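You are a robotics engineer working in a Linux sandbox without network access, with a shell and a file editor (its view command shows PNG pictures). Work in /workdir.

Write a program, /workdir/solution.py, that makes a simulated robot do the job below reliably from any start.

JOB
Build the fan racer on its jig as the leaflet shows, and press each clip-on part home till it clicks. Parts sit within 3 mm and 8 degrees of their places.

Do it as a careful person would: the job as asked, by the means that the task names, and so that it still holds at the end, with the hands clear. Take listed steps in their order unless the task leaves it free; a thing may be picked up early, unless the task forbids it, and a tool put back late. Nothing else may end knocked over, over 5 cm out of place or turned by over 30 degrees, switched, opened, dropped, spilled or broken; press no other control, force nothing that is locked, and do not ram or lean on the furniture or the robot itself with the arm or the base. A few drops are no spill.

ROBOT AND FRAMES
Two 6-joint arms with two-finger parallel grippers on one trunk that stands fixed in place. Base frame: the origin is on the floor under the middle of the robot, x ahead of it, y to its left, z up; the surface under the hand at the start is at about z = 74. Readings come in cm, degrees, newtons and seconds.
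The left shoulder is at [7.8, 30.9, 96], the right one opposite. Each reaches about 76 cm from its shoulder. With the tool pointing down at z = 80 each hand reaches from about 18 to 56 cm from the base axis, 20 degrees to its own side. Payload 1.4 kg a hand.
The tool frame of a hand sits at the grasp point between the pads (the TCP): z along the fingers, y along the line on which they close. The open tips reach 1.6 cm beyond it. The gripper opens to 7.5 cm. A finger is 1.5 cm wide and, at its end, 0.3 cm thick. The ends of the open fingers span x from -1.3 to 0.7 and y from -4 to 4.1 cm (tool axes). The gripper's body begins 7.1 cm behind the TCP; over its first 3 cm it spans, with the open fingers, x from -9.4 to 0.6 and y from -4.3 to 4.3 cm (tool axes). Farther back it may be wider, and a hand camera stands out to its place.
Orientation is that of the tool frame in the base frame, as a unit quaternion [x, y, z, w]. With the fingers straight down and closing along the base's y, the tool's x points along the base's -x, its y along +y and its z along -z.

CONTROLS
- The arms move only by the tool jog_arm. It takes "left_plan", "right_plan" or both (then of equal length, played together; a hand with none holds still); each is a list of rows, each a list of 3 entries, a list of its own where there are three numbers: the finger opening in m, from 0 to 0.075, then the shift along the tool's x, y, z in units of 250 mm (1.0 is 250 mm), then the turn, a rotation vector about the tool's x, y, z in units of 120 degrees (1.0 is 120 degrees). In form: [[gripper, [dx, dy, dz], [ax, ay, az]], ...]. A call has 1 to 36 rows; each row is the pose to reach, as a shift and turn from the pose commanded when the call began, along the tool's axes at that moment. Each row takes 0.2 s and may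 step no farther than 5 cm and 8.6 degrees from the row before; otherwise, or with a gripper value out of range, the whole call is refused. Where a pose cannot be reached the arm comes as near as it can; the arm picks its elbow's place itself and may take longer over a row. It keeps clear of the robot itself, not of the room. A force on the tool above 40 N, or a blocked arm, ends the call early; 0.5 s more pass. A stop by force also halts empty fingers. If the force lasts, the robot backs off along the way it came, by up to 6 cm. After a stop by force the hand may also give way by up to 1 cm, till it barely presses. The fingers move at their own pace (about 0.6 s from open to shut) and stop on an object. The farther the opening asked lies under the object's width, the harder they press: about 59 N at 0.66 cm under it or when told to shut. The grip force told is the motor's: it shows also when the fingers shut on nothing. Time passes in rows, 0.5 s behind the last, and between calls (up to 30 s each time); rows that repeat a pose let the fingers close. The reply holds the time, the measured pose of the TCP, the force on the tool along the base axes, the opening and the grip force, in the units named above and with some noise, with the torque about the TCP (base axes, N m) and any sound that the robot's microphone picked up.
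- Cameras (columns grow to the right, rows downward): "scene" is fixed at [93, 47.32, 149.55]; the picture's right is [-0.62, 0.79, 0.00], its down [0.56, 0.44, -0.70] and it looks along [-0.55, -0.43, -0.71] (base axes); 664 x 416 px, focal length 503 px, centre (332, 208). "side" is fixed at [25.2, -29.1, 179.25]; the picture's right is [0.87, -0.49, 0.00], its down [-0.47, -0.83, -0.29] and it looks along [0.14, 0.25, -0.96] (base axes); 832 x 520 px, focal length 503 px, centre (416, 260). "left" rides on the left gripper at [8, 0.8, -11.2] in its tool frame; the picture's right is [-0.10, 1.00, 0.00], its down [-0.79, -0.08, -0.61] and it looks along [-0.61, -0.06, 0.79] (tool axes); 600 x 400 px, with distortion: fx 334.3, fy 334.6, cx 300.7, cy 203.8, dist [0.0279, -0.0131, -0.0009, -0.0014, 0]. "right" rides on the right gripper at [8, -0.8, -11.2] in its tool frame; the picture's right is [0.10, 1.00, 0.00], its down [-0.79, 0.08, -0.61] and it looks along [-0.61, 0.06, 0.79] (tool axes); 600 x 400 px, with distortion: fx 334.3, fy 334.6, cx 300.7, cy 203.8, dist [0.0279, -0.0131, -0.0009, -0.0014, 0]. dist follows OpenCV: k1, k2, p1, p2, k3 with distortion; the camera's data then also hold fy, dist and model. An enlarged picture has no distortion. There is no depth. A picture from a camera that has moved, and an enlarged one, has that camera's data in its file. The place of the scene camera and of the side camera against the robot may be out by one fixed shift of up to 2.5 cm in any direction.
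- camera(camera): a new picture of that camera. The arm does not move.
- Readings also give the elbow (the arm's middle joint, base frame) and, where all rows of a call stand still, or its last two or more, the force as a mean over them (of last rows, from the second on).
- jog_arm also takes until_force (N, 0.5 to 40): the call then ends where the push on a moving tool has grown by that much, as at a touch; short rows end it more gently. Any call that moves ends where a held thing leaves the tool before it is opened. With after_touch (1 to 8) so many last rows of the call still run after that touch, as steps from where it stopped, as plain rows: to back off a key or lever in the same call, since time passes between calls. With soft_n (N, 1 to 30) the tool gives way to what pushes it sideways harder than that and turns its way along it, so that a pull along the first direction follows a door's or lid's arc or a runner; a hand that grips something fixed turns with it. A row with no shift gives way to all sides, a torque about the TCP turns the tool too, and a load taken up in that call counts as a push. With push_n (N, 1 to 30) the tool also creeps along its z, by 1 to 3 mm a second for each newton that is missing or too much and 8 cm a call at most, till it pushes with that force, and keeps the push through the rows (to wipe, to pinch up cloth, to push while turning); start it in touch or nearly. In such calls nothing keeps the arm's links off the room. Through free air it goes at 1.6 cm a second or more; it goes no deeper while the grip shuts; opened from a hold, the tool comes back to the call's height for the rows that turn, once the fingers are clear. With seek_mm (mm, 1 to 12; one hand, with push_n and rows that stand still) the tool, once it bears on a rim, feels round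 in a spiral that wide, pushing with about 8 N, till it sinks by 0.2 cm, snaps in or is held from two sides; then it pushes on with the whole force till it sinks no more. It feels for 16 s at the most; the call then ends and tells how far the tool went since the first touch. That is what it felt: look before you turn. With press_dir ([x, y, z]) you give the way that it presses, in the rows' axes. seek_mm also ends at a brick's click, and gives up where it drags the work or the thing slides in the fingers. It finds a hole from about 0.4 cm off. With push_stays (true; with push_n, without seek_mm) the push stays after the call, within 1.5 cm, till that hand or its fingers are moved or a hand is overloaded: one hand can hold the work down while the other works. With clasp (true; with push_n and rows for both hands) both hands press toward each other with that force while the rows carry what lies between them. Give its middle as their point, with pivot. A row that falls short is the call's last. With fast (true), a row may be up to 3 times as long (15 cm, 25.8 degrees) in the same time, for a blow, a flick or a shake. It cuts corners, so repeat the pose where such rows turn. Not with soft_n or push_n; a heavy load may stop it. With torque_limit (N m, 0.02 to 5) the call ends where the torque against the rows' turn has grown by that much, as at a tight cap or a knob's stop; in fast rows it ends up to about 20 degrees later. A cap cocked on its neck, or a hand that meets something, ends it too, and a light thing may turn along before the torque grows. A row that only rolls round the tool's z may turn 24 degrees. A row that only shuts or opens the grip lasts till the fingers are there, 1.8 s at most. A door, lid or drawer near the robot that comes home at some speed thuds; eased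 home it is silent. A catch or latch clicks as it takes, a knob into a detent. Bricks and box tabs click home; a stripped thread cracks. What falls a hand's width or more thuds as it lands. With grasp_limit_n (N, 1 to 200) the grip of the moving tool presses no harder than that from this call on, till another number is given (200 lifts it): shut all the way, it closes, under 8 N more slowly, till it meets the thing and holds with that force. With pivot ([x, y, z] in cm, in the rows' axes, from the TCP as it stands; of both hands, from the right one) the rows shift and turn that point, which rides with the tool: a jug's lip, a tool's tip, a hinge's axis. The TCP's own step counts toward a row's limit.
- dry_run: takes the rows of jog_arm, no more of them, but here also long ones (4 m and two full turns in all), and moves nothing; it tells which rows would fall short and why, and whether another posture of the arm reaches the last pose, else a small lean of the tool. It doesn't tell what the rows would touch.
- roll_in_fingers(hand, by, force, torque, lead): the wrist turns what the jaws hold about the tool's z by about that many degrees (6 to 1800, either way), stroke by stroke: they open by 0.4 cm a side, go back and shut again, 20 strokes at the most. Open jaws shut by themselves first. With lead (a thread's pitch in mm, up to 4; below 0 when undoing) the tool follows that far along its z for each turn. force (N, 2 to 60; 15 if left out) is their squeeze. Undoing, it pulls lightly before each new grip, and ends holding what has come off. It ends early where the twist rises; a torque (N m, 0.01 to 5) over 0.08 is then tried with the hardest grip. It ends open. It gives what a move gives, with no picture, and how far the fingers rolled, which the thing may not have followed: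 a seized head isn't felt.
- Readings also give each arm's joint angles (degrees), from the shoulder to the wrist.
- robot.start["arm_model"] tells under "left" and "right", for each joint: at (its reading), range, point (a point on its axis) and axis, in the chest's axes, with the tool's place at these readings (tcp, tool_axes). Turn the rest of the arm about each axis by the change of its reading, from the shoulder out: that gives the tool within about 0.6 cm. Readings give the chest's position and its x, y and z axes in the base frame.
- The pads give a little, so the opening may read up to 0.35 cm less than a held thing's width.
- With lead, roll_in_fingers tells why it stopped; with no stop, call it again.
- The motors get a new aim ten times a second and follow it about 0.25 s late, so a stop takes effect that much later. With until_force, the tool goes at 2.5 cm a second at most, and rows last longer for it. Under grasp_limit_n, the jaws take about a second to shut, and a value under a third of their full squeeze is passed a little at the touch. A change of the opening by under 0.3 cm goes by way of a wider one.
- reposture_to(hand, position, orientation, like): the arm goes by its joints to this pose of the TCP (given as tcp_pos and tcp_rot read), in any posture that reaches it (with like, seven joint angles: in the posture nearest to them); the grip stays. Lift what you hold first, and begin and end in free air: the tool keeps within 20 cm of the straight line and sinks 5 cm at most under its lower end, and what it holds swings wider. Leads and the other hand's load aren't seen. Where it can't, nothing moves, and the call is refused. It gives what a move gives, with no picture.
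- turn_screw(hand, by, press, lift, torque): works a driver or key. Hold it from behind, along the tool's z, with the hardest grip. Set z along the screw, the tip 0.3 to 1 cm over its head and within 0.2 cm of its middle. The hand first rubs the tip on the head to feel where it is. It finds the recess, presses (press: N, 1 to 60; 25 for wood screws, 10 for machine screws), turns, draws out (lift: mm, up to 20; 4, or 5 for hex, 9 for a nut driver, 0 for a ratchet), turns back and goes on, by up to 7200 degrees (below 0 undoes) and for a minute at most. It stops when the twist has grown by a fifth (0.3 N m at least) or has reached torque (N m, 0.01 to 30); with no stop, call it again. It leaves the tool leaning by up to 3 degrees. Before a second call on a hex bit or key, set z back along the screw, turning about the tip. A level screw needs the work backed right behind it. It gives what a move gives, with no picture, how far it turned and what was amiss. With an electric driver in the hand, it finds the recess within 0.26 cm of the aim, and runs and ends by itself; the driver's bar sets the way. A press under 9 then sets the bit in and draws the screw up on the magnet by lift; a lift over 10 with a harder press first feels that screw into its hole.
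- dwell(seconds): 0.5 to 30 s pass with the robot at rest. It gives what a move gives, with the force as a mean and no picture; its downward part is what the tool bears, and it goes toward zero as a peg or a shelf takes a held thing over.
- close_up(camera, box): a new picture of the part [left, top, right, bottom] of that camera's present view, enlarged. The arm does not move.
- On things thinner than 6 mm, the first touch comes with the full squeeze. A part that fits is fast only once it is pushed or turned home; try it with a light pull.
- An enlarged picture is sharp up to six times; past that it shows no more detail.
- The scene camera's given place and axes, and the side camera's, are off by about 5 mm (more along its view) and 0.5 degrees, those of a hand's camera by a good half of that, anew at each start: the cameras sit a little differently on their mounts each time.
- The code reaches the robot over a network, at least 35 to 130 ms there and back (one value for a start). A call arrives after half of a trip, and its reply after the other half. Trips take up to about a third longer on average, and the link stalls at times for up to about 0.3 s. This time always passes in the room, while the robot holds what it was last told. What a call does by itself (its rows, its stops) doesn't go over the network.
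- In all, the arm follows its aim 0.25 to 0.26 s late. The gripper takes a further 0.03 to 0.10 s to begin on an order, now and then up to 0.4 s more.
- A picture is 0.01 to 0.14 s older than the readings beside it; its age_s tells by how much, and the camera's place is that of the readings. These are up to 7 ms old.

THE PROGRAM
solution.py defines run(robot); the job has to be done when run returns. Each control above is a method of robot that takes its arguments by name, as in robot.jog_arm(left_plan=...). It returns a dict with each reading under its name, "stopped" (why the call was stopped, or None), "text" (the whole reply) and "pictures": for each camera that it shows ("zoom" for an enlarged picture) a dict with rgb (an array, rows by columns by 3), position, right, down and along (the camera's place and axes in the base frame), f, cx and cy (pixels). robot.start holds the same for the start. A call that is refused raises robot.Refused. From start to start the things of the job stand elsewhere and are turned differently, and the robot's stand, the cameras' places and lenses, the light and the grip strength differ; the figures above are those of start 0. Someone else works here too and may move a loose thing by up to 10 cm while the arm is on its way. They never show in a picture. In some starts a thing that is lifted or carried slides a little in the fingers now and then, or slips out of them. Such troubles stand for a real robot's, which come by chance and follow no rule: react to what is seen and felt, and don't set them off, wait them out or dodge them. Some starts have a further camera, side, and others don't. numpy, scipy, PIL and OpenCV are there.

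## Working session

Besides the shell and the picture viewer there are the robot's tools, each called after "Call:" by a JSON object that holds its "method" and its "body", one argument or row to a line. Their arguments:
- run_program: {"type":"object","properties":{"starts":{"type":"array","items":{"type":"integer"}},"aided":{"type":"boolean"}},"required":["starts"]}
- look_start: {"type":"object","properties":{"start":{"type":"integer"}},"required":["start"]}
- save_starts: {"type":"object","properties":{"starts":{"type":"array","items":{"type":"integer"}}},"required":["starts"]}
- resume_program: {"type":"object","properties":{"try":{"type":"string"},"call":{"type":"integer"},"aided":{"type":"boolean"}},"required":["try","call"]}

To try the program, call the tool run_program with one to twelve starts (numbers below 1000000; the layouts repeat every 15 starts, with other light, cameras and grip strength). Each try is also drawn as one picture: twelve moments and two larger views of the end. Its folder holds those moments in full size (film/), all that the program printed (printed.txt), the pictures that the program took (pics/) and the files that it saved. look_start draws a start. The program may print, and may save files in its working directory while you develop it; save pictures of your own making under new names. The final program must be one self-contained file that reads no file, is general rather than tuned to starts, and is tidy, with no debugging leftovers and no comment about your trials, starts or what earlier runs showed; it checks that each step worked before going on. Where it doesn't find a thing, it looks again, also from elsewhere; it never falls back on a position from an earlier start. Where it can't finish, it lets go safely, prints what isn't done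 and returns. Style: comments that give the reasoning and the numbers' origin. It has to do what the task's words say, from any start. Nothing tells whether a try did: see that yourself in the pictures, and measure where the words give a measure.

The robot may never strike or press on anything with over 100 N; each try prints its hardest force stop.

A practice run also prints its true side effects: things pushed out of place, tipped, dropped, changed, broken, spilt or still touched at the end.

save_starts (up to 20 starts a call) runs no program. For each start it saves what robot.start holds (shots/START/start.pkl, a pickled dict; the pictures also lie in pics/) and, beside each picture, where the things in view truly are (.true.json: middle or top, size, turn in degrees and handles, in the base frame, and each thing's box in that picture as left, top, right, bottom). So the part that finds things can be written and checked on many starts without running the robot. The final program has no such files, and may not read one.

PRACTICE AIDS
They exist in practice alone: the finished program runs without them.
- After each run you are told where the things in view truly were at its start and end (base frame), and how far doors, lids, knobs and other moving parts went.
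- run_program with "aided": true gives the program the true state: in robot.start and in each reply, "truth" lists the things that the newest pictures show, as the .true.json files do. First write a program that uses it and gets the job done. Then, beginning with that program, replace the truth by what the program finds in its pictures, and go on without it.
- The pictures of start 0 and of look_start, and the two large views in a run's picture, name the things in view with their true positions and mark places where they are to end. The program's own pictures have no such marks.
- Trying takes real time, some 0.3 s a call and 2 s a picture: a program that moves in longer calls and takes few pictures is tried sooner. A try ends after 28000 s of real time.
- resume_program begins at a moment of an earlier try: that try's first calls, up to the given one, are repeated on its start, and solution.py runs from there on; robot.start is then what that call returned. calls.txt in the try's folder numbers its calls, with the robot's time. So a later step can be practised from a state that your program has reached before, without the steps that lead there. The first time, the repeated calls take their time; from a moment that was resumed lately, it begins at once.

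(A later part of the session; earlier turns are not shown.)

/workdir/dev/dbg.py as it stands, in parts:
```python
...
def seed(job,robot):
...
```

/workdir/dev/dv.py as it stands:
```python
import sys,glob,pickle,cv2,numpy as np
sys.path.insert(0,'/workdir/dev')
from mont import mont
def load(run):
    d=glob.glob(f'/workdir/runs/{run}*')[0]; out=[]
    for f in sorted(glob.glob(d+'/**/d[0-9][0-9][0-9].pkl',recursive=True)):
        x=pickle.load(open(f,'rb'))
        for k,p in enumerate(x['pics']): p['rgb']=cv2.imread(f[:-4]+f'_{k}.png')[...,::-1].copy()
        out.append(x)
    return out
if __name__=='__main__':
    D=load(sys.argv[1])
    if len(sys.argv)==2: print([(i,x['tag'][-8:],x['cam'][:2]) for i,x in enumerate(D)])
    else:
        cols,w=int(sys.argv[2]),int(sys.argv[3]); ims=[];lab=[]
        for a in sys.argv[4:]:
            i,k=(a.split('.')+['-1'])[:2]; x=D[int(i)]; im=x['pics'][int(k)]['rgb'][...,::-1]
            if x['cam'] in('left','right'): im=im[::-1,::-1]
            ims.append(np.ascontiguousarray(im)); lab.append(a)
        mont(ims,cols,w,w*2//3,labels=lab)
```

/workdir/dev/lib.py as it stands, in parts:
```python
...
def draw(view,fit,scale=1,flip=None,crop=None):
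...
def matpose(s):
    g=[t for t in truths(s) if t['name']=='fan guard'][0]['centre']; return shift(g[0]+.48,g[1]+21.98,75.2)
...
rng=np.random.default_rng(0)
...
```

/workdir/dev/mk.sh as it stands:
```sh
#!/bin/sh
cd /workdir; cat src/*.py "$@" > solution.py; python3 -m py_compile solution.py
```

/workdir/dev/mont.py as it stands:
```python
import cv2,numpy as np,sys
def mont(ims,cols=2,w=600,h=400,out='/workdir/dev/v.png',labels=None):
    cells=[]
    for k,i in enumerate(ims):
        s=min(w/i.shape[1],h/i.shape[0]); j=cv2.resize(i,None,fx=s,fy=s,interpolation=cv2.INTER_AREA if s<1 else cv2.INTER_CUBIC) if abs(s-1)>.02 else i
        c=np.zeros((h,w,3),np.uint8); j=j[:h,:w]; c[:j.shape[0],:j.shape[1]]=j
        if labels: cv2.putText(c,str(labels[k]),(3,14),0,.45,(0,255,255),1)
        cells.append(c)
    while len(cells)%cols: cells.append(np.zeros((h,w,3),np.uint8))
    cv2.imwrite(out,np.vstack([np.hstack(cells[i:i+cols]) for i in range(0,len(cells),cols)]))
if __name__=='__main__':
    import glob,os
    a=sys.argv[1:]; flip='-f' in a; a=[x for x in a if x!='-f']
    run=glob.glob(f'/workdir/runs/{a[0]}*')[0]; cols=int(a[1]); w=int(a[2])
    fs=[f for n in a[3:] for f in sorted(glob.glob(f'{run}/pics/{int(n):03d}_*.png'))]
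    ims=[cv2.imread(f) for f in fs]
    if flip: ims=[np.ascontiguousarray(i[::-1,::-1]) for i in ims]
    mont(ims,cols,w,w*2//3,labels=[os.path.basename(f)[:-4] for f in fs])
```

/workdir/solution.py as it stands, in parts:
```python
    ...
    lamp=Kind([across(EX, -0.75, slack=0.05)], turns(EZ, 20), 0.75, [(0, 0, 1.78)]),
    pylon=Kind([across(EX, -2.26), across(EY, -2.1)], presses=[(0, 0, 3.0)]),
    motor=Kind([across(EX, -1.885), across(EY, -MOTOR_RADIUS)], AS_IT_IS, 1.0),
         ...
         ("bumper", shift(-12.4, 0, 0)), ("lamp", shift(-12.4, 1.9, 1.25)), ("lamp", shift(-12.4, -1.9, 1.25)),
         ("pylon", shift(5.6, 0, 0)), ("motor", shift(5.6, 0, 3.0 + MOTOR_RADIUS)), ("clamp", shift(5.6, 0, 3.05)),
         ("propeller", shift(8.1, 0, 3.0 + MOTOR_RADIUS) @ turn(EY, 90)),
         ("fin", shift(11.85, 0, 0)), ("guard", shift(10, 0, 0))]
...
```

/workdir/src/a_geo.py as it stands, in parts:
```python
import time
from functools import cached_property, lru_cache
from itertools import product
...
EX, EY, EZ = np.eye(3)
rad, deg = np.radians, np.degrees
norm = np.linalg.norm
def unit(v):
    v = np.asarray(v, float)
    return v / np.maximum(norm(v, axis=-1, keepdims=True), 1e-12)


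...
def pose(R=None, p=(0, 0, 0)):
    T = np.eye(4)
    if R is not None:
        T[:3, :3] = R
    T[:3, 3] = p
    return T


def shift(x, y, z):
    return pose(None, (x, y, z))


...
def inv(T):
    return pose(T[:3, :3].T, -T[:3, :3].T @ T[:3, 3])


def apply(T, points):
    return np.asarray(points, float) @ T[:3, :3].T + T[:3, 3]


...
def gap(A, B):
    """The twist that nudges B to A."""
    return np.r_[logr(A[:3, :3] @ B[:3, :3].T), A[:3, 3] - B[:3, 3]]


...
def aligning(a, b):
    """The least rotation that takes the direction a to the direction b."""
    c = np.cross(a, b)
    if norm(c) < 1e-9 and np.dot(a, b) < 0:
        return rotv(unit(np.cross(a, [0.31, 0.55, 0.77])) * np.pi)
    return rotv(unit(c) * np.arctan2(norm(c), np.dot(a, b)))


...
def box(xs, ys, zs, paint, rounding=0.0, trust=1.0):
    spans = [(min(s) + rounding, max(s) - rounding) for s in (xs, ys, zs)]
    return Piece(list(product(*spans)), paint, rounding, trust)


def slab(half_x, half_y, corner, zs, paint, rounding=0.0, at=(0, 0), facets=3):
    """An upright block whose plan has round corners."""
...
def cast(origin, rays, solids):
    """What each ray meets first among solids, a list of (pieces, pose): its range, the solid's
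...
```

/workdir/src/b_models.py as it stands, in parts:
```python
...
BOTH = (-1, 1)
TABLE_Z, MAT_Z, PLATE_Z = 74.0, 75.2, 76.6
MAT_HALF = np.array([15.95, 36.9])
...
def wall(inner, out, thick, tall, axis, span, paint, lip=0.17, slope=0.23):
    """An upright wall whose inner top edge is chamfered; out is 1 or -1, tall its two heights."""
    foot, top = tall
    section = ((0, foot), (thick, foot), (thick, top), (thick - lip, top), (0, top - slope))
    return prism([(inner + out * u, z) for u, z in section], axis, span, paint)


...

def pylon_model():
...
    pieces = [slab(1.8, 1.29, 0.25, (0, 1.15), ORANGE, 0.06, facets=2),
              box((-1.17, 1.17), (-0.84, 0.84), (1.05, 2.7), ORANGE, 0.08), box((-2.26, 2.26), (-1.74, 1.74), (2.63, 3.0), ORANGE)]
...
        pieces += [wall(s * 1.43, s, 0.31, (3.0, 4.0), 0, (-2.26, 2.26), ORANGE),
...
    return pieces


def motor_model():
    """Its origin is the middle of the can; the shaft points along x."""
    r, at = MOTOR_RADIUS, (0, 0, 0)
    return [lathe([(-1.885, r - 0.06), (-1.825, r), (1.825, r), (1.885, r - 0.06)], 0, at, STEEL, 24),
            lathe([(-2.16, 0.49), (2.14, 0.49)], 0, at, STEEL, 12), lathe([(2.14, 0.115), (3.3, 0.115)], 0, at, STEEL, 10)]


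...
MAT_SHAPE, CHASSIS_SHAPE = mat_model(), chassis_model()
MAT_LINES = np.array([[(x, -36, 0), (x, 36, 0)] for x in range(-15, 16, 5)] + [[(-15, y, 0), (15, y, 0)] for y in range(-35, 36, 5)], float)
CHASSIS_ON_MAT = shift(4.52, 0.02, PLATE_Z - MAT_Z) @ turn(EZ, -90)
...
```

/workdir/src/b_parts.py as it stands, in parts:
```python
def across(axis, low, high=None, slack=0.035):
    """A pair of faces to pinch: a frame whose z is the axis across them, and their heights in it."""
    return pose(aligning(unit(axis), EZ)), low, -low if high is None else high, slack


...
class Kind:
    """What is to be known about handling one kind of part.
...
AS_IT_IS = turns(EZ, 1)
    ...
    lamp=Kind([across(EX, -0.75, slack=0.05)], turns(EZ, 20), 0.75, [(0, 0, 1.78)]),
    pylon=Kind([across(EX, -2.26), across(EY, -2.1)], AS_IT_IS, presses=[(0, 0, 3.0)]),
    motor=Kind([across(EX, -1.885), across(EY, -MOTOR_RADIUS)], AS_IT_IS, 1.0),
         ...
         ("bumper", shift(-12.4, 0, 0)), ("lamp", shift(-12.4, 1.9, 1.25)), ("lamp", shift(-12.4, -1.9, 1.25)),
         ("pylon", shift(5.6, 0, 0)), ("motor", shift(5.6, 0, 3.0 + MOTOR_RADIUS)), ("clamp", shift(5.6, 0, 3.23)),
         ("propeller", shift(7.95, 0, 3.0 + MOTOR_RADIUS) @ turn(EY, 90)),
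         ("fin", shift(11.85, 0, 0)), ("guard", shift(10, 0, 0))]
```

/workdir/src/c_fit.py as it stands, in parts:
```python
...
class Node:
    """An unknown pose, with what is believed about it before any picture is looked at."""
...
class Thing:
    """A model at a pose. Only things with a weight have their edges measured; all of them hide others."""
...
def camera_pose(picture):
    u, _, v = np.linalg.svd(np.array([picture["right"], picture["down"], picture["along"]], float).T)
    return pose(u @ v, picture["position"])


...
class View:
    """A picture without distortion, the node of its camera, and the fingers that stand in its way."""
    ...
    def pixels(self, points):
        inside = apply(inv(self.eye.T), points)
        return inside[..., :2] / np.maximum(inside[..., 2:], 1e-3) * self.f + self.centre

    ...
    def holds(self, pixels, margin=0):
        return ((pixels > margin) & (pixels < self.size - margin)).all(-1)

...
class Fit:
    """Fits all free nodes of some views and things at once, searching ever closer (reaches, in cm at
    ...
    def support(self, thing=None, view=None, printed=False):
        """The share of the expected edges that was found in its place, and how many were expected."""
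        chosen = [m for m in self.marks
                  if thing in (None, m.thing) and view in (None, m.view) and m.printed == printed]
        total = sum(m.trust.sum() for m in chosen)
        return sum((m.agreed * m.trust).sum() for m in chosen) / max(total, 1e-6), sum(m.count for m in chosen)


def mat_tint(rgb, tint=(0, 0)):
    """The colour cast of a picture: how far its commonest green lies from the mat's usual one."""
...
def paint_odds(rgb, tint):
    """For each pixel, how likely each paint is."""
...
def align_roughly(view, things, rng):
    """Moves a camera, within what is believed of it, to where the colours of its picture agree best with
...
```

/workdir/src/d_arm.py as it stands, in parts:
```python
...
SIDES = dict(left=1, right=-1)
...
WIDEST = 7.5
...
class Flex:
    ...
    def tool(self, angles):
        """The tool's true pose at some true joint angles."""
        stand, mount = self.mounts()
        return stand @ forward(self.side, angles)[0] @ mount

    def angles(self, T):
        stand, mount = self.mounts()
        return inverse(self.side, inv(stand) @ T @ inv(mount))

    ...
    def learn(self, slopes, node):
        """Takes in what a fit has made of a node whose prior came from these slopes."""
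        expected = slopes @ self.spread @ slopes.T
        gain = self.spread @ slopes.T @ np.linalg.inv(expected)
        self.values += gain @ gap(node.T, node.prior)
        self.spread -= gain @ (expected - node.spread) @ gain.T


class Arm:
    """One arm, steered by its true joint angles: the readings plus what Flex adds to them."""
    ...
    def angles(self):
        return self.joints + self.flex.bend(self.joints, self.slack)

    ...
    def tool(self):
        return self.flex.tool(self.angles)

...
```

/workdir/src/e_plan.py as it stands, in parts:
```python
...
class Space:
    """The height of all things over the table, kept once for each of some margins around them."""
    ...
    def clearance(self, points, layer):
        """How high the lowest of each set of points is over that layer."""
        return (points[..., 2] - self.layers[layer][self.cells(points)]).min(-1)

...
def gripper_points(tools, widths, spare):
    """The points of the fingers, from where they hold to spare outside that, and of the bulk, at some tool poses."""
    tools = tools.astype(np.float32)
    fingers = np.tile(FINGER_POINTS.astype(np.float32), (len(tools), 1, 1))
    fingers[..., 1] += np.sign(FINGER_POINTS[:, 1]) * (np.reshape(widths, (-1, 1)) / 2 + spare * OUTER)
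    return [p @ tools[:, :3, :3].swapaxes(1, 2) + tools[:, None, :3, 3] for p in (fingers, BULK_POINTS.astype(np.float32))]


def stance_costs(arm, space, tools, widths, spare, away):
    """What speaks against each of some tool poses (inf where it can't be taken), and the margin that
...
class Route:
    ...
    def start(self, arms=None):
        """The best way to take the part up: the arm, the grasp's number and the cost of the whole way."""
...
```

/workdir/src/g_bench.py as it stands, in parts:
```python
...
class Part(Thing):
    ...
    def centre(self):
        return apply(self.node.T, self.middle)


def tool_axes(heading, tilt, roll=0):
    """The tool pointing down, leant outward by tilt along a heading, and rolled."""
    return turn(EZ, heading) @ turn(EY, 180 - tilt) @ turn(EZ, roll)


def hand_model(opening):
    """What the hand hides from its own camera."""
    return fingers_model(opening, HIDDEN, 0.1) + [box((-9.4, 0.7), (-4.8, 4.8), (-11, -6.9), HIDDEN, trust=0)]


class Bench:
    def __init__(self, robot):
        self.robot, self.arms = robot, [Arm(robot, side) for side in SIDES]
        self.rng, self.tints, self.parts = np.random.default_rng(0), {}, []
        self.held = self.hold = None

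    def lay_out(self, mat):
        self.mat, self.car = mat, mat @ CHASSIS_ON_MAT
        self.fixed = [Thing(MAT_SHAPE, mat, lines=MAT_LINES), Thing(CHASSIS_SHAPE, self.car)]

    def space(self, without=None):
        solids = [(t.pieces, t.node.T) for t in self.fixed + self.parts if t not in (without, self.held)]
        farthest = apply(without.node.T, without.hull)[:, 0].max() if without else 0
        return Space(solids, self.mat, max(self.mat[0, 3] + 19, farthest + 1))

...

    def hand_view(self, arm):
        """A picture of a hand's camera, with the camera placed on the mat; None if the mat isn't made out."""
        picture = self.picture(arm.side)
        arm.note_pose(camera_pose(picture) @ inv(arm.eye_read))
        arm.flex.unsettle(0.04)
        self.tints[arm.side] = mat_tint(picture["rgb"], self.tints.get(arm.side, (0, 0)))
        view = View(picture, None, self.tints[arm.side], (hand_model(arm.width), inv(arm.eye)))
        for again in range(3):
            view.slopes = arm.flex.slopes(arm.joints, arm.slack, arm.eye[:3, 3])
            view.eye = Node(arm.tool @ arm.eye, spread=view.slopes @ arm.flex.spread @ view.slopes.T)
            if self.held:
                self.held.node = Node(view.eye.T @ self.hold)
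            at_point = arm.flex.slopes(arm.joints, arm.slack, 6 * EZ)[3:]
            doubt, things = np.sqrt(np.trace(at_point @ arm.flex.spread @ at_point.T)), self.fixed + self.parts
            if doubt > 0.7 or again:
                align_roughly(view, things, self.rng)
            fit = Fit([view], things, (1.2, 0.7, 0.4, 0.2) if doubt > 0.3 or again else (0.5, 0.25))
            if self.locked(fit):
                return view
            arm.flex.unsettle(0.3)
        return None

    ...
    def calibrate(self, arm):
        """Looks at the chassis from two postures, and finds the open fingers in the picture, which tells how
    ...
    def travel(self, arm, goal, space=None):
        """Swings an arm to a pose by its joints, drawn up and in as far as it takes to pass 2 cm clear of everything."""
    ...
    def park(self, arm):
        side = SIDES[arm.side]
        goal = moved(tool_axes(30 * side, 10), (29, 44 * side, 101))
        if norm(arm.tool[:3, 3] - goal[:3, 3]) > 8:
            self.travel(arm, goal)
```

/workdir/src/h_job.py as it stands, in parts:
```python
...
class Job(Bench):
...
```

```bash
cd /workdir; df -h . | tail -1; python3 - <<'E'
import re
s=open('src/b_models.py').read()
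a=s.index('def pylon_model'); b=s.index('def motor_model')
s=s[:a]+'''def pylon_model():
    """The tray's front wall is the lower one, to let the motor's tabs pass."""
    pieces = [slab(1.8, 1.29, 0.25, (0, 1.15), ORANGE, 0.06, facets=2),
              box((-1.17, 1.17), (-0.84, 0.84), (1.05, 2.7), ORANGE, 0.08), box((-2.26, 2.26), (-1.74, 1.74), (2.63, 3.0), ORANGE)]
    for s, height in zip(BOTH, (3.3, 3.72)):
        pieces += [wall(s * 1.43, s, 0.31, (3.0, 4.0), 0, (-2.26, 2.26), ORANGE),
                   wall(s * 1.95, s, 0.31, (3.0, height), 1, (-1.43, 1.43), ORANGE, slope=0.2),
                   box((-1.22, 1.22), (s * 1.74, s * 2.1), (2.9, 3.25), ORANGE, trust=0.3)]
        pieces += [wall(t * 0.93, t, 0.29, (3.25, 4.0), 1, (s * 1.74, s * 2.1), ORANGE, 0.1) for t in BOTH]
    return pieces


'''+s[b:]
open('src/b_models.py','w').write(s)
s=open('src/b_parts.py').read()
s=s.replace("pylon=Kind([across(EX, -2.26), across(EY, -2.1)], presses","pylon=Kind([across(EX, -2.26), across(EY, -2.1)], AS_IT_IS, presses").replace('("clamp", shift(5.6, 0, 3.05))','("clamp", shift(5.6, 0, 3.23))').replace('shift(8.1, 0, 3.0','shift(7.95, 0, 3.0')
open('src/b_parts.py','w').write(s)
E
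cat > src/f_find.py <<'E'

# ---------------------------------------------------------------------------------------------
# Finding the mat and the parts by their colours and outlines.
# ---------------------------------------------------------------------------------------------
def find_mat(picture):
    """Roughly where a fixed camera sees the mat: where a rectangle of its size covers most green and least wood."""
    view = View(picture, Node(camera_pose(picture)))
    odds = paint_odds(view.rgb, np.r_[mat_tint(view.rgb), 0]).astype(np.float32)
    places = np.stack(np.meshgrid(np.arange(10, 100, 0.5), np.arange(-75, 75, 0.5), [MAT_Z], indexing="ij"), -1)[:, :, 0]
    seen = cv2.remap(odds[..., MAT] - odds[..., WOOD], view.pixels(places).astype(np.float32), None, cv2.INTER_LINEAR)
    merit = cv2.blur(seen, tuple(int(4 * half) for half in MAT_HALF[::-1]), borderType=cv2.BORDER_CONSTANT)
    return shift(*places.reshape(-1, 3)[merit.argmax()]), merit.max()
E
cat > dev/t20.py <<'E'
exec(open('dev/lib.py').read())
ims=[]
for s in map(int,sys.argv[1:]):
    st=pickle.load(open(f'shots/{s}/start.pkl','rb')); p=st['pictures']['scene']
    M,m=find_mat(p); v=View(p,Node(camera_pose(p),1.5,.6)); v.tint=np.r_[mat_tint(v.rgb),0]
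    th=[Thing(MAT_SHAPE,M,lines=MAT_LINES),Thing(CHASSIS_SHAPE,M@CHASSIS_ON_MAT)]
    align_roughly(v,th,rng); f=Fit([v],th,(1.5,1.,.6,.4))
    d=gap(v.eye.T,v.eye.prior)
    print(s,'merit %.2f'%m,'err',(M-matpose(s))[:2,3],'after',(M-matpose(s))[:2,3]-d[3:5],'cam',deg(d[:3]).round(1),d[3:].round(1),np.round(f.support(th[0]),2),np.round(f.support(th[1]),2),np.round(f.support(printed=True),2),np.round(p['position']),p['rgb'].shape,round(p['f']))
    ims.append(draw(v,f))
mont(ims,4,500,314)
E
python3 dev/t20.py $(seq 0 14)
```

```text
/dev/vda        252G  2.4G   79G   3% /
0 merit 0.75 err [0.02 1.52] after [-1.143  0.227] cam [-0.5  0.3 -0.1] [1.2 1.3 0.3] [  0.72 157.  ] [  0.33 139.  ] [  0.48 229.  ] [ 93.  47. 150.] (416, 664, 3) 503
1 merit 0.75 err [0.52 1.52] after [-0.     1.636] cam [0.2 0.5 0.6] [ 0.5 -0.1 -0.1] [  0.68 162.  ] [  0.38 130.  ] [  0.52 248.  ] [ 81.  37. 161.] (416, 664, 3) 510
2 merit 0.60 err [0.52 1.02] after [ 0.036 -0.769] cam [-0.2  0.1 -0.5] [0.5 1.8 1.1] [  0.56 112.  ] [ 0.46 87.  ] [  0.34 186.  ] [ 37.  74. 149.] (416, 664, 3) 432
3 merit 0.77 err [1.02 1.02] after [-0.267  1.204] cam [-0.1  0.5 -0.3] [ 1.3 -0.2  1. ] [  0.71 142.  ] [  0.3 129. ] [  0.53 216.  ] [106. -12. 160.] (416, 664, 3) 468
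4 merit 0.76 err [ 1.52 -0.48] after [ 0.671 -1.009] cam [-0.1  0.4  0.2] [0.8 0.5 0.2] [  0.61 139.  ] [  0.37 117.  ] [  0.49 221.  ] [ 84.  25. 165.] (416, 664, 3) 478
5 merit 0.65 err [-1.48  2.52] after [-1.218  0.732] cam [-0.4 -0.3 -0.2] [-0.3  1.8  0.9] [  0.61 110.  ] [ 0.47 84.  ] [  0.51 188.  ] [ 36.  75. 146.] (416, 664, 3) 409
6 merit 0.76 err [0.02 1.02] after [-0.33   1.266] cam [0.2 0.1 0.3] [ 0.4 -0.2  0.3] [  0.56 120.  ] [  0.29 115.  ] [  0.33 194.  ] [ 76. -61. 149.] (416, 664, 3) 407
7 merit 0.76 err [-0.98  0.52] after [-1.661  0.316] cam [-0.3  0.4 -0.3] [0.7 0.2 0.5] [  0.67 132.  ] [  0.32 118.  ] [  0.41 224.  ] [ 86. -30. 162.] (416, 664, 3) 443
8 merit 0.74 err [-1.98 -0.98] after [-1.42  -1.093] cam [-0.1  0.1  0.6] [-0.6  0.1 -0.6] [  0.57 139.  ] [  0.37 102.  ] [  0.41 189.  ] [ 61.  63. 153.] (416, 664, 3) 438
9 merit 0.77 err [ 1.02 -2.48] after [ 0.207 -1.817] cam [0.3 0.2 0.1] [ 0.8 -0.7  0.4] [  0.67 143.  ] [  0.36 145.  ] [  0.58 231.  ] [ 92. -34. 153.] (416, 664, 3) 479
10 merit 0.80 err [-0.98 -0.98] after [-1.079 -1.072] cam [-0.1  0.1  0.1] [0.1 0.1 0.2] [  0.71 148.  ] [  0.33 135.  ] [  0.54 225.  ] [ 99.  11. 164.] (416, 664, 3) 500
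11 merit 0.79 err [0.52 0.52] after [0.625 0.524] cam [ 0.1 -0.1 -0. ] [-0.1 -0.  -0.3] [ 0.54 99.  ] [ 0.42 91.  ] [  0.44 199.  ] [ 69. -60. 161.] (416, 664, 3) 412
12 merit 0.77 err [ 0.52 -1.48] after [ 0.034 -1.631] cam [-0.  -0.1 -0.1] [0.5 0.2 1.1] [  0.68 174.  ] [  0.37 139.  ] [  0.62 278.  ] [ 94.  10. 160.] (416, 664, 3) 568
13 merit 0.74 err [1.52 2.02] after [1.627 0.172] cam [-0.4  0.1  0.7] [-0.1  1.8  0.5] [  0.57 136.  ] [  0.24 106.  ] [  0.22 187.  ] [ 78.  59. 155.] (416, 664, 3) 467
14 merit 0.62 err [0.52 1.02] after [-0.244  0.496] cam [-0.1  0.2  0.3] [0.8 0.5 0.8] [  0.67 147.  ] [  0.36 124.  ] [  0.4 206. ] [ 91.  40. 164.] (416, 664, 3) 484
```

View /workdir/dev/v.png

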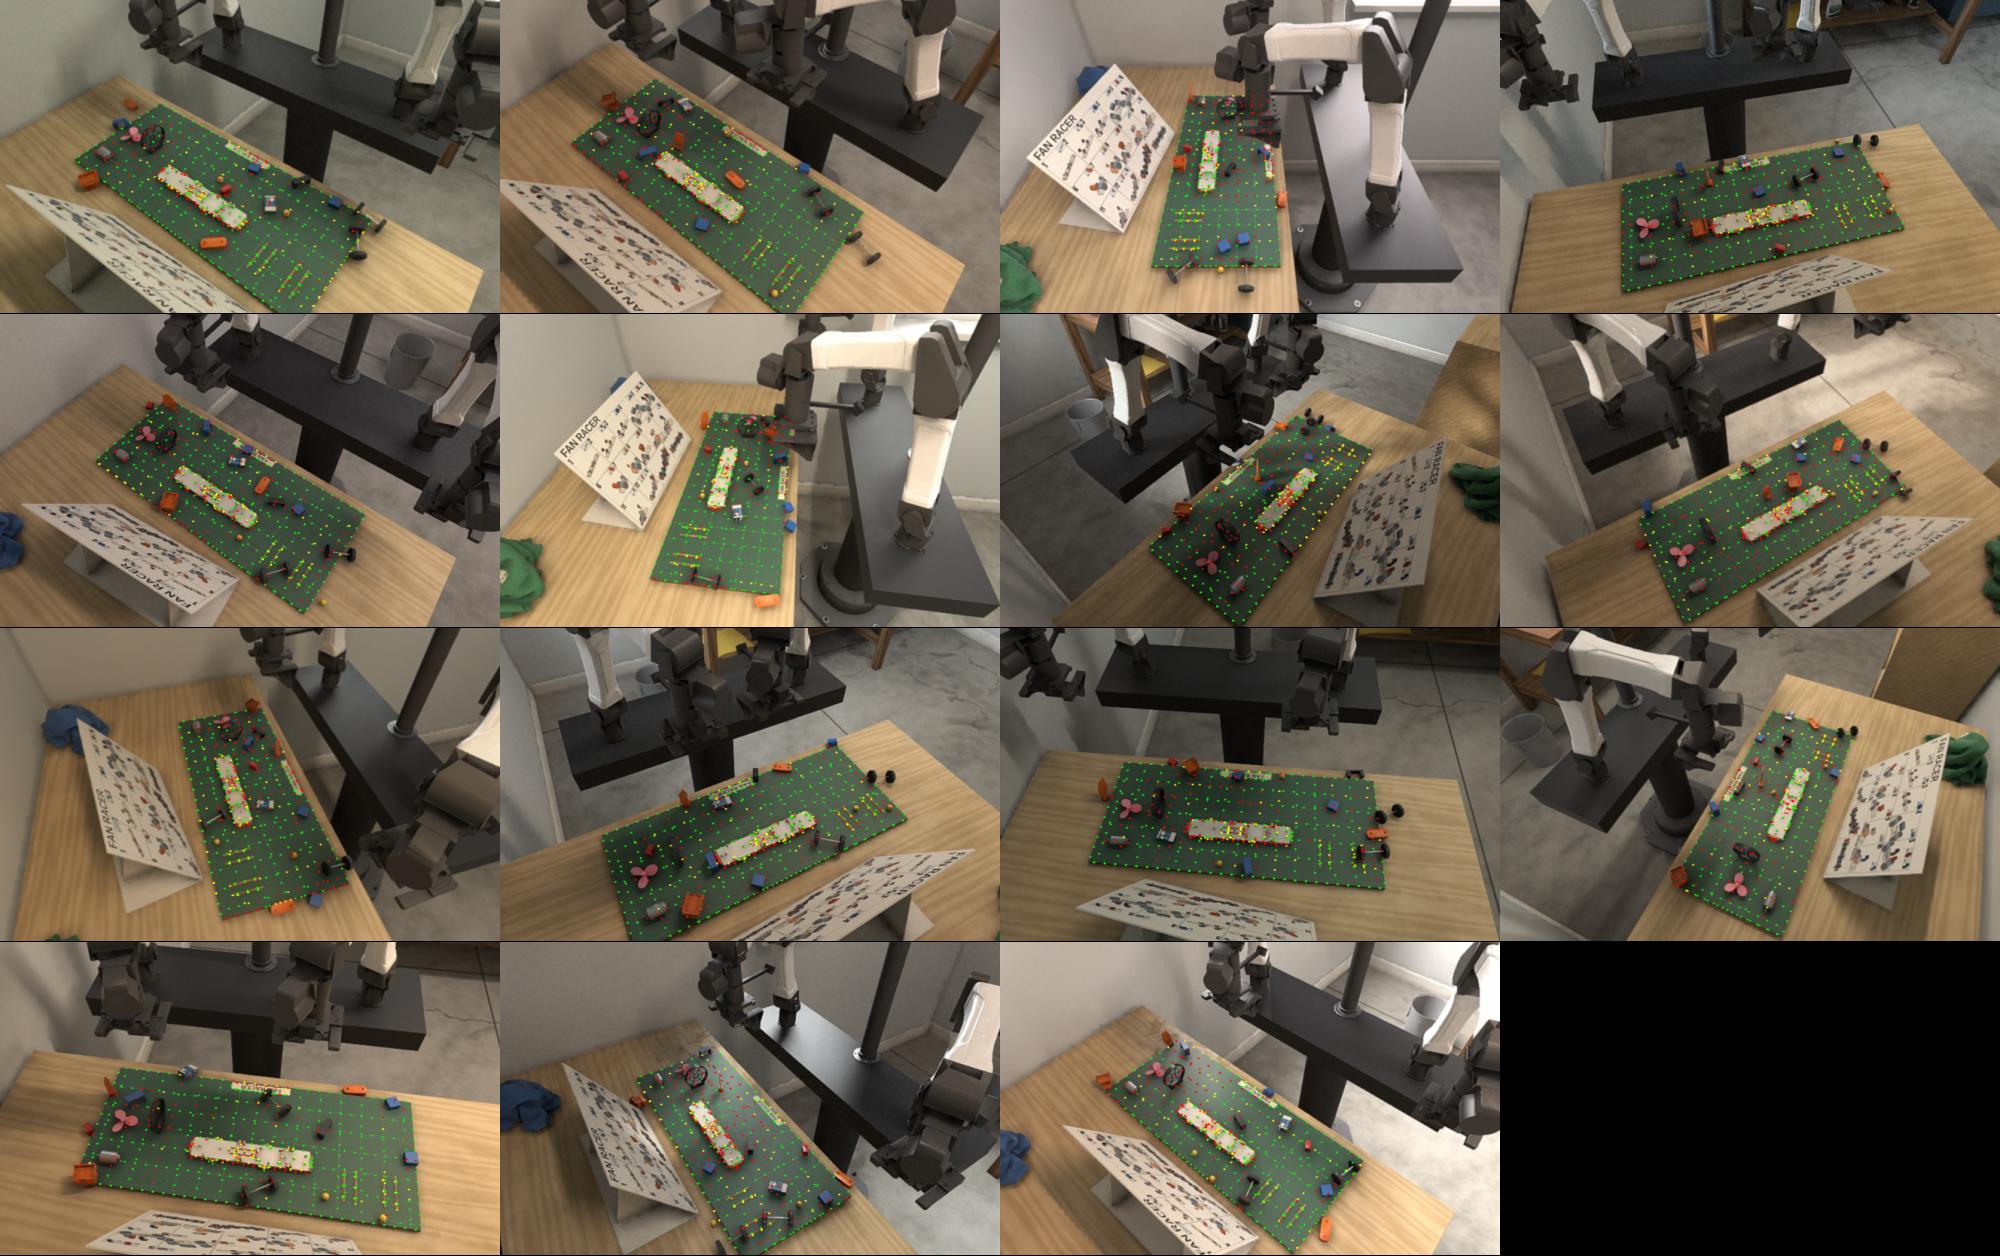

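```bash
cd /workdir; python3 - <<'E'
s=open('src/g_bench.py').read()
s=s.replace('''class Bench:
    def __init__(self, robot):
        self.robot, self.arms = robot, [Arm(robot, side) for side in SIDES]
''','''def sight_lines():
    """Frames whose z looks down in many directions, each rolled in many ways."""
    directions = [(0, 0)] + list(product(range(0, 360, 30), (15, 30, 42, 54)))
    return np.array([tool_axes(heading, slant, roll) for heading, slant in directions for roll in range(0, 360, 20)])


SIGHT_LINES = sight_lines()
PAST_THE_TIPS = unit([0, -0.15, 1])     # a ray of a hand's camera that passes just beyond the fingertips


class Listener:
    """Stands in for the robot and notes the sounds in every reply: a clip snaps as it takes and pops as it lets go."""

    def __init__(self, robot):
        self.robot, self.start, self.sounds = robot, robot.start, []

    def __getattr__(self, control):
        def call(**arguments):
            reply = getattr(self.robot, control)(**arguments)
            for line in reply["text"].splitlines():
                if line.startswith("heard"):
                    self.sounds += re.findall("snap|pop|thud", line)
            return reply
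        return call


class Bench:
    def __init__(self, robot):
        self.robot = Listener(robot)
        self.arms = [Arm(self.robot, side) for side in SIDES]
''')
s=s.replace('''    def hand_view(self, arm):''','''    def viewpoint(self, arm, space, point, distance, dislike):
        """The cost and the tool pose of the best way for a camera to look at a point from some distance;
        dislike rates the directions from the point to the camera."""
        tools = shift(*point) @ SIGHT_LINES @ shift(0, 0, -distance) @ pose(aligning(PAST_THE_TIPS, EZ)) @ inv(arm.eye)
        costs = stance_costs(arm, space, tools, np.full(len(tools), WIDEST), 0, 0 * EZ)[0]
        costs += dislike(-SIGHT_LINES[:, :3, 2]) + norm(arm.flex.angles(tools) - arm.angles, axis=1) / 80
        costs[space.clearance(gripper_points(tools, np.full(len(tools), WIDEST), 0)[0], 6) < 0] = np.inf
        return costs.min(), tools[costs.argmin()]

    def hand_view(self, arm):''')
open('src/g_bench.py','w').write(s)
s=open('src/a_geo.py').read()
s=s.replace("import time\n","import re\nimport time\n",1)
open('src/a_geo.py','w').write(s)
E
cat > dev/fake.py <<'E'
class Fake:
    def __init__(s,n): s.start=pickle.load(open(f'/workdir/shots/{n}/start.pkl','rb'))
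def fakebench(n,cls=None):
    b=(cls or Bench)(Fake(n)); b.lay_out(matpose(n)); return b
def teleport(arm,T): arm.joints=arm.flex.angles(T)
E
cat > dev/t21.py <<'E'
exec(open('dev/lib.py').read()); exec(open('dev/fake.py').read())
ims=[]
for s in (8,6,12,0,3,11):
    b=fakebench(s); M=b.mat
    sp=Space([(t.pieces,t.node.T) for t in b.fixed]+[([box((-22,24),(-50,50),(0,8.5),HIDDEN)],M)],M,M[0,3]+19)
    G=apply(M,np.stack(np.meshgrid(np.arange(-20,23,.5),np.arange(-50,50,.5),[0.],indexing='ij'),-1)[:,:,0]); cnt=np.zeros(G.shape[:2]); res=cnt*0; out=[]
    for arm,ys in ((b.arms[1],(-38,-19,0)),(b.arms[0],(38,19,0))):
        for k,y in enumerate(ys):
            for x in (-10,10)[::(-1)**k]:
                c,T=b.viewpoint(arm,sp,apply(M,(x,y,0)),28,lambda d:6*(1-d[:,2])); teleport(arm,T)
                E=T@arm.eye; v=View(dict(rgb=np.zeros((400,600,3),np.uint8),f=334,cx=300,cy=200),Node(E))
                ok=v.holds(v.pixels(G),10); r=unit(G-E[:3,3]).reshape(-1,3); who=cast(E[:3,3],r,[(hand_model(7.5),T)])[1].reshape(ok.shape)
                d=norm(G-E[:3,3],axis=-1); ok&=(who<0)&(d<48); cnt+=ok; out.append('%.1f/%.0f'%(c,deg(np.arccos(unit(E[:3,3]-apply(M,(x,y,0)))[2]))))
    print(s,M[:2,3].round(),out,(cnt<2).mean().round(3),(cnt<3).mean().round(3))
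    ims.append(cv2.resize(cv2.applyColorMap((np.minimum(cnt,5)*50).astype(np.uint8),cv2.COLORMAP_JET),None,fx=3,fy=3,interpolation=0))
mont(ims,3,600,258)
E
python3 dev/t21.py
```

```text
8 [45. -0.] ['1.1/15', '1.4/15', '0.8/15', '0.9/15', '0.7/15', '1.1/15', '0.8/15', '1.1/15', '0.7/15', '0.8/15', '0.7/15', '1.2/15'] 0.32 0.646
6 [ 45. -10.] ['1.2/15', '1.3/15', '0.7/15', '1.0/15', '0.7/15', '1.0/15', '0.9/15', '1.2/15', '0.9/15', '0.8/15', '0.9/15', '1.7/30'] 0.306 0.61
12 [45.  5.] ['0.8/15', '1.3/15', '0.8/15', '0.8/15', '0.8/15', '1.3/15', '1.2/15', '1.2/15', '0.7/15', '0.9/15', '0.8/15', '1.3/15'] 0.316 0.609
0 [50. -0.] ['1.1/15', '1.2/15', '0.8/15', '1.1/15', '0.8/15', '1.6/30', '0.9/15', '1.4/15', '0.9/15', '0.9/15', '0.8/15', '1.6/15'] 0.319 0.621
3 [55. -0.] ['1.0/15', '1.3/15', '1.0/15', '0.8/15', '0.8/15', '2.5/15', '1.4/15', '1.7/15', '1.1/15', '1.0/15', '0.7/15', '4.4/15'] 0.27 0.646
11 [ 55. -10.] ['1.4/15', '1.7/30', '0.9/15', '1.0/15', '0.7/15', '1.6/15', '1.2/15', '1.5/15', '1.5/15', '0.8/15', '1.0/15', 'inf/0'] 0.299 0.66
```

View /workdir/dev/v.png

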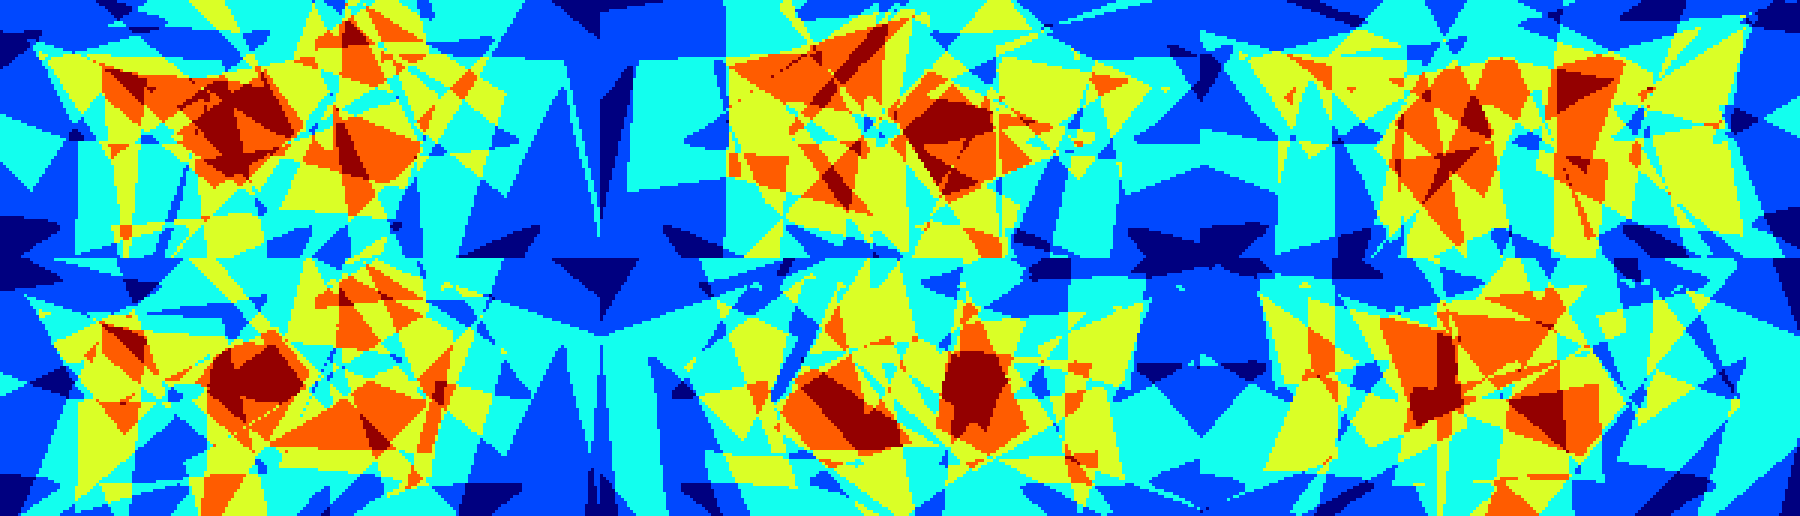

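```bash
cd /workdir; python3 - <<'E'
s=open('src/g_bench.py').read()
a=s.index('    def viewpoint('); b=s.index('    def hand_view(')
s=s[:a]+'''    def lookouts(self, arm, space, eyes):
        """The tool poses that put a camera's ray past the fingertips along the z of some frames, and their costs."""
        tools = eyes @ pose(aligning(PAST_THE_TIPS, EZ)) @ inv(arm.eye)
        widths = np.full(len(tools), WIDEST)
        costs = stance_costs(arm, space, tools, widths, 0, 0 * EZ)[0]
        costs[space.clearance(gripper_points(tools, widths, 0)[0], 6) < 0] = np.inf
        return tools, costs

    def viewpoint(self, arm, space, point, distance, dislike):
        """The cost and the tool pose of the best way for a camera to look at a point from some distance;
        dislike rates the directions from the point to the camera."""
        tools, costs = self.lookouts(arm, space, shift(*point) @ SIGHT_LINES @ shift(0, 0, -distance))
        costs += dislike(-SIGHT_LINES[:, :3, 2]) + norm(arm.flex.angles(tools) - arm.angles, axis=1) / 80
        return costs.min(), tools[costs.argmin()]

    def tour(self, space, places):
        """A few pairs of an arm and a tool pose from which the cameras see some places about twice each."""
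        options, sights, prices = [], [], []
        for arm in self.arms:
            eyes = self.rng.choice(SIGHT_LINES, 4000)
            eyes[:, :3, 3] = self.rng.choice(places, 4000) - eyes[:, :3, 2] * self.rng.uniform(24, 34, (4000, 1))
            tools, costs = self.lookouts(arm, space, eyes)
            tools, costs = tools[costs < 5], costs[costs < 5]
            view = View(self.robot.start["pictures"][arm.side], Node(arm.eye))
            grid = np.stack(np.meshgrid(*(np.arange(5, n, 10) for n in view.size), indexing="ij"), -1)
            free = cast(arm.eye[:3, 3], view.rays(grid.reshape(-1, 2)), [(hand_model(0), np.eye(4))])[1] < 0
            free = cv2.erode(np.pad(free.reshape(grid.shape[:2]), 1).astype(np.uint8), np.ones((5, 5)))
            pixels = view.pixels((places - tools[:, None, :3, 3]) @ tools[:, :3, :3])
            cells = np.clip(pixels / 10 + 1, 0, np.array(free.shape) - 1).astype(int)
            rays = (tools @ arm.eye)[:, None, :3, 3] - places
            sharp = np.minimum(30 / norm(rays, axis=-1), 1) ** 2 * (unit(rays)[..., 2] > 0.55)
            options += [(arm, tool) for tool in tools]
            sights.append(free[cells[..., 0], cells[..., 1]] * sharp)
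            prices.append(costs)
        sights, prices, need, chosen = np.vstack(sights), np.concatenate(prices), np.ones(len(places)), []
        while options and len(chosen) < 18 and np.mean(need > 0.2) > 0.02:
            best = (sights @ need / (1 + prices / 8)).argmax()
            chosen.append(options[best])
            need, prices[best] = need * (1 - 0.75 * sights[best]), np.inf
        return sorted(chosen, key=lambda option: (option[0].side, -abs(option[1][1, 3])))

'''+s[b:]
open('src/g_bench.py','w').write(s)
E
cat > dev/t21.py <<'E'
exec(open('dev/lib.py').read()); exec(open('dev/fake.py').read())
ims=[]
for s in (8,6,12,0,3,11):
    b=fakebench(s); M=b.mat; t0=time.time()
    sp=Space([(t.pieces,t.node.T) for t in b.fixed]+[([box((-22,24),(-50,50),(0,8.5),HIDDEN)],M)],M,M[0,3]+19)
    G=apply(M,np.stack(np.meshgrid(np.arange(-20,23,.5),np.arange(-50,50,.5),[0.],indexing='ij'),-1)[:,:,0]); cnt=np.zeros(G.shape[:2]); res=cnt*0; out=[]
    tour=b.tour(sp,apply(M,[(x,y,0) for x in np.arange(-19,21,3) for y in np.arange(-45,46,3)])); t0=time.time()-t0
    for arm,T in tour:
                E=T@arm.eye; v=View(dict(rgb=np.zeros((400,600,3),np.uint8),f=334,cx=300,cy=200),Node(E))
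                ok=v.holds(v.pixels(G),10); r=unit(G-E[:3,3]).reshape(-1,3); who=cast(E[:3,3],r,[(hand_model(0),T)])[1].reshape(ok.shape)
                d=norm(G-E[:3,3],axis=-1); ok&=(who<0)&(d<48); cnt+=ok; out.append(arm.side[0]+'%.0f,%.0f,%.0f'%tuple(T[:3,3]))
    print(s,M[:2,3].round(),len(out),round(t0,1),*out,(cnt<2).mean().round(3),(cnt<3).mean().round(3))
    ims.append(cv2.resize(cv2.applyColorMap((np.minimum(cnt,5)*50).astype(np.uint8),cv2.COLORMAP_JET),None,fx=3,fy=3,interpolation=0))
mont(ims,3,600,258)
E
python3 dev/t21.py
```

```text
8 [45. -0.] 17 0.3 l47,37,90 l39,35,91 l56,28,88 l40,28,89 l36,18,93 l43,11,90 l45,6,91 r42,-41,89 r51,-38,91 r41,-30,93 r46,-29,88 r37,-27,87 r45,-18,91 r43,-16,92 r52,-10,91 r36,-6,89 r35,-0,88 0.044 0.089
6 [ 45. -10.] 18 0.2 l47,27,90 l39,25,91 l30,22,88 l43,19,88 l40,18,89 l47,-2,92 l43,1,90 r42,-51,89 r51,-41,88 r46,-39,88 r41,-38,89 r30,-33,88 r43,-29,90 r52,-26,87 r26,-16,89 r37,-13,91 r54,-4,93 r40,4,89 0.033 0.087
12 [45.  5.] 18 0.2 l47,42,90 l35,41,89 l40,33,89 l51,28,92 l36,23,93 l55,21,92 l43,16,90 l40,15,92 l45,5,89 l36,-1,89 r42,-36,89 r51,-33,91 r53,-26,89 r46,-24,88 r37,-22,87 r31,-16,88 r38,-7,89 r36,-1,89 0.038 0.084
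0 [50. -0.] 18 0.2 l55,38,87 l52,37,90 l44,35,91 l46,28,91 l45,28,89 l41,18,93 l48,11,90 l41,-6,89 l46,3,92 l39,2,93 r47,-41,89 r56,-38,91 r51,-29,88 r42,-27,87 r36,-21,88 r40,-18,90 r55,-15,94 r40,-0,88 0.053 0.11
3 [55. -0.] 18 0.2 l56,46,90 l45,35,89 l49,35,91 l53,29,88 l50,28,89 l50,18,91 l52,11,90 l44,-5,93 l51,3,92 l47,1,92 r52,-41,89 r64,-40,88 r61,-32,91 r51,-28,89 r53,-16,92 r47,-15,87 r46,-7,93 r38,-0,91 0.037 0.105
11 [ 55. -10.] 18 0.2 l56,36,90 l45,26,89 l49,25,91 l53,19,88 l51,19,91 l50,8,91 l44,-8,93 l44,2,91 r52,-51,89 r61,-42,91 r51,-40,93 r51,-38,88 r47,-27,88 r53,-26,91 r47,-25,87 r46,-17,93 r46,-16,89 r38,-10,91 0.037 0.075
```

```bash
cd /workdir; cat > dev/x8.py <<'E'
def run(robot):
    job=Job(robot); seed(job,robot); true_parts,Mt=job.parts,job.mat; job.parts=[]
    M,_=find_mat(robot.start['pictures']['scene']); job.lay_out(M); D=M@inv(Mt)
    keep=[(t.pieces,t.node.T) for t in job.fixed]+[([box((-22,24),(-50,50),(0,8.5),HIDDEN)],M)]
    sp=Space(keep,M,M[0,3]+19); job.space=lambda *a: sp; out=dict(mat=M,true=Mt,survey=[],close=[],truth=robot.start['truth'])
    raw=[]; pic=job.picture
    def picture(*a): raw.append(pic(*a)); return raw[-1]
    job.picture=picture; job.watch=lambda *a: None
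    def rec(arm,v,n): return dict(pics=raw[-n:],eye=v.eye.T,spread=v.eye.spread,prior=v.eye.prior,tint=v.tint[:2],width=arm.width,mount=arm.eye,side=arm.side,locked=v.ok)
    def shot(arm):
        v=job.hand_view(arm)
        if v is None:
            v=View(raw[-1],Node(arm.tool@arm.eye,.2,.4),job.tints[arm.side]); v.ok=False
        else: v.ok=True; Fit([v],job.fixed,(.12,)); arm.flex.learn(v.slopes,v.eye)
        return v
    try:
        for arm in job.arms[::-1]: job.park(arm)
        tour=None
        for arm in job.arms:
            print('cal',arm.side,round(job.calibrate(arm),2),arm.flex.values[33:36],arm.flex.values[:6])
            tour=tour or job.tour(sp,apply(M,[(x,y,0) for x in np.arange(-19,21,3) for y in np.arange(-45,46,3)]))
            arm.opening=0.0
            for a,T in tour:
                if a is arm: job.travel(arm,T); v=shot(arm); out['survey'].append(rec(arm,v,1))
            arm.opening=7.5; job.park(arm)
        print('survey',''.join('.' if r['locked'] else 'X' for r in out['survey']),arm.reply['time'])
        sp=Space(keep[:2]+[([box((-p.radius,p.radius),(-p.radius,p.radius),(-2,p.radius),HIDDEN)],shift(*apply(D,p.centre))) for p in true_parts],M,M[0,3]+19)
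        last=None
        for p in sorted(true_parts,key=lambda p:p.centre[1]):
            c=apply(D,p.centre); arm=job.arms[int(c[1]<0)]; seen=[]
            if last not in (None,arm): job.park(last)
            last=arm
            for k in range(2):
                dis=(lambda d: 8*np.abs(d[:,2]-.85)) if not k else (lambda d: 8*np.abs(d[:,2]-.72)+12*np.maximum(d@seen[0]-.65,0))
                cost,T=min((job.viewpoint(arm,sp,c,dist,dis) for dist in (19,23)),key=lambda r:r[0])
                if not np.isfinite(cost): print('no view',p.kind,c); continue
                job.travel(arm,T); v=shot(arm); job.picture(arm.side,v,c,p.radius+1.5); seen.append(unit(v.eye.T[:3,3]-c))
                out['close'].append(dict(rec(arm,v,2),kind=p.kind,centre=c))
        print('close',''.join('.' if r['locked'] else 'X' for r in out['close']),arm.reply['time'])
    except Exception: print(traceback.format_exc()[-600:])
    pickle.dump(out,open('data.pkl','wb'))
E
dev/mk.sh dev/dbg.py dev/x8.py
```

```text
(no output)
```

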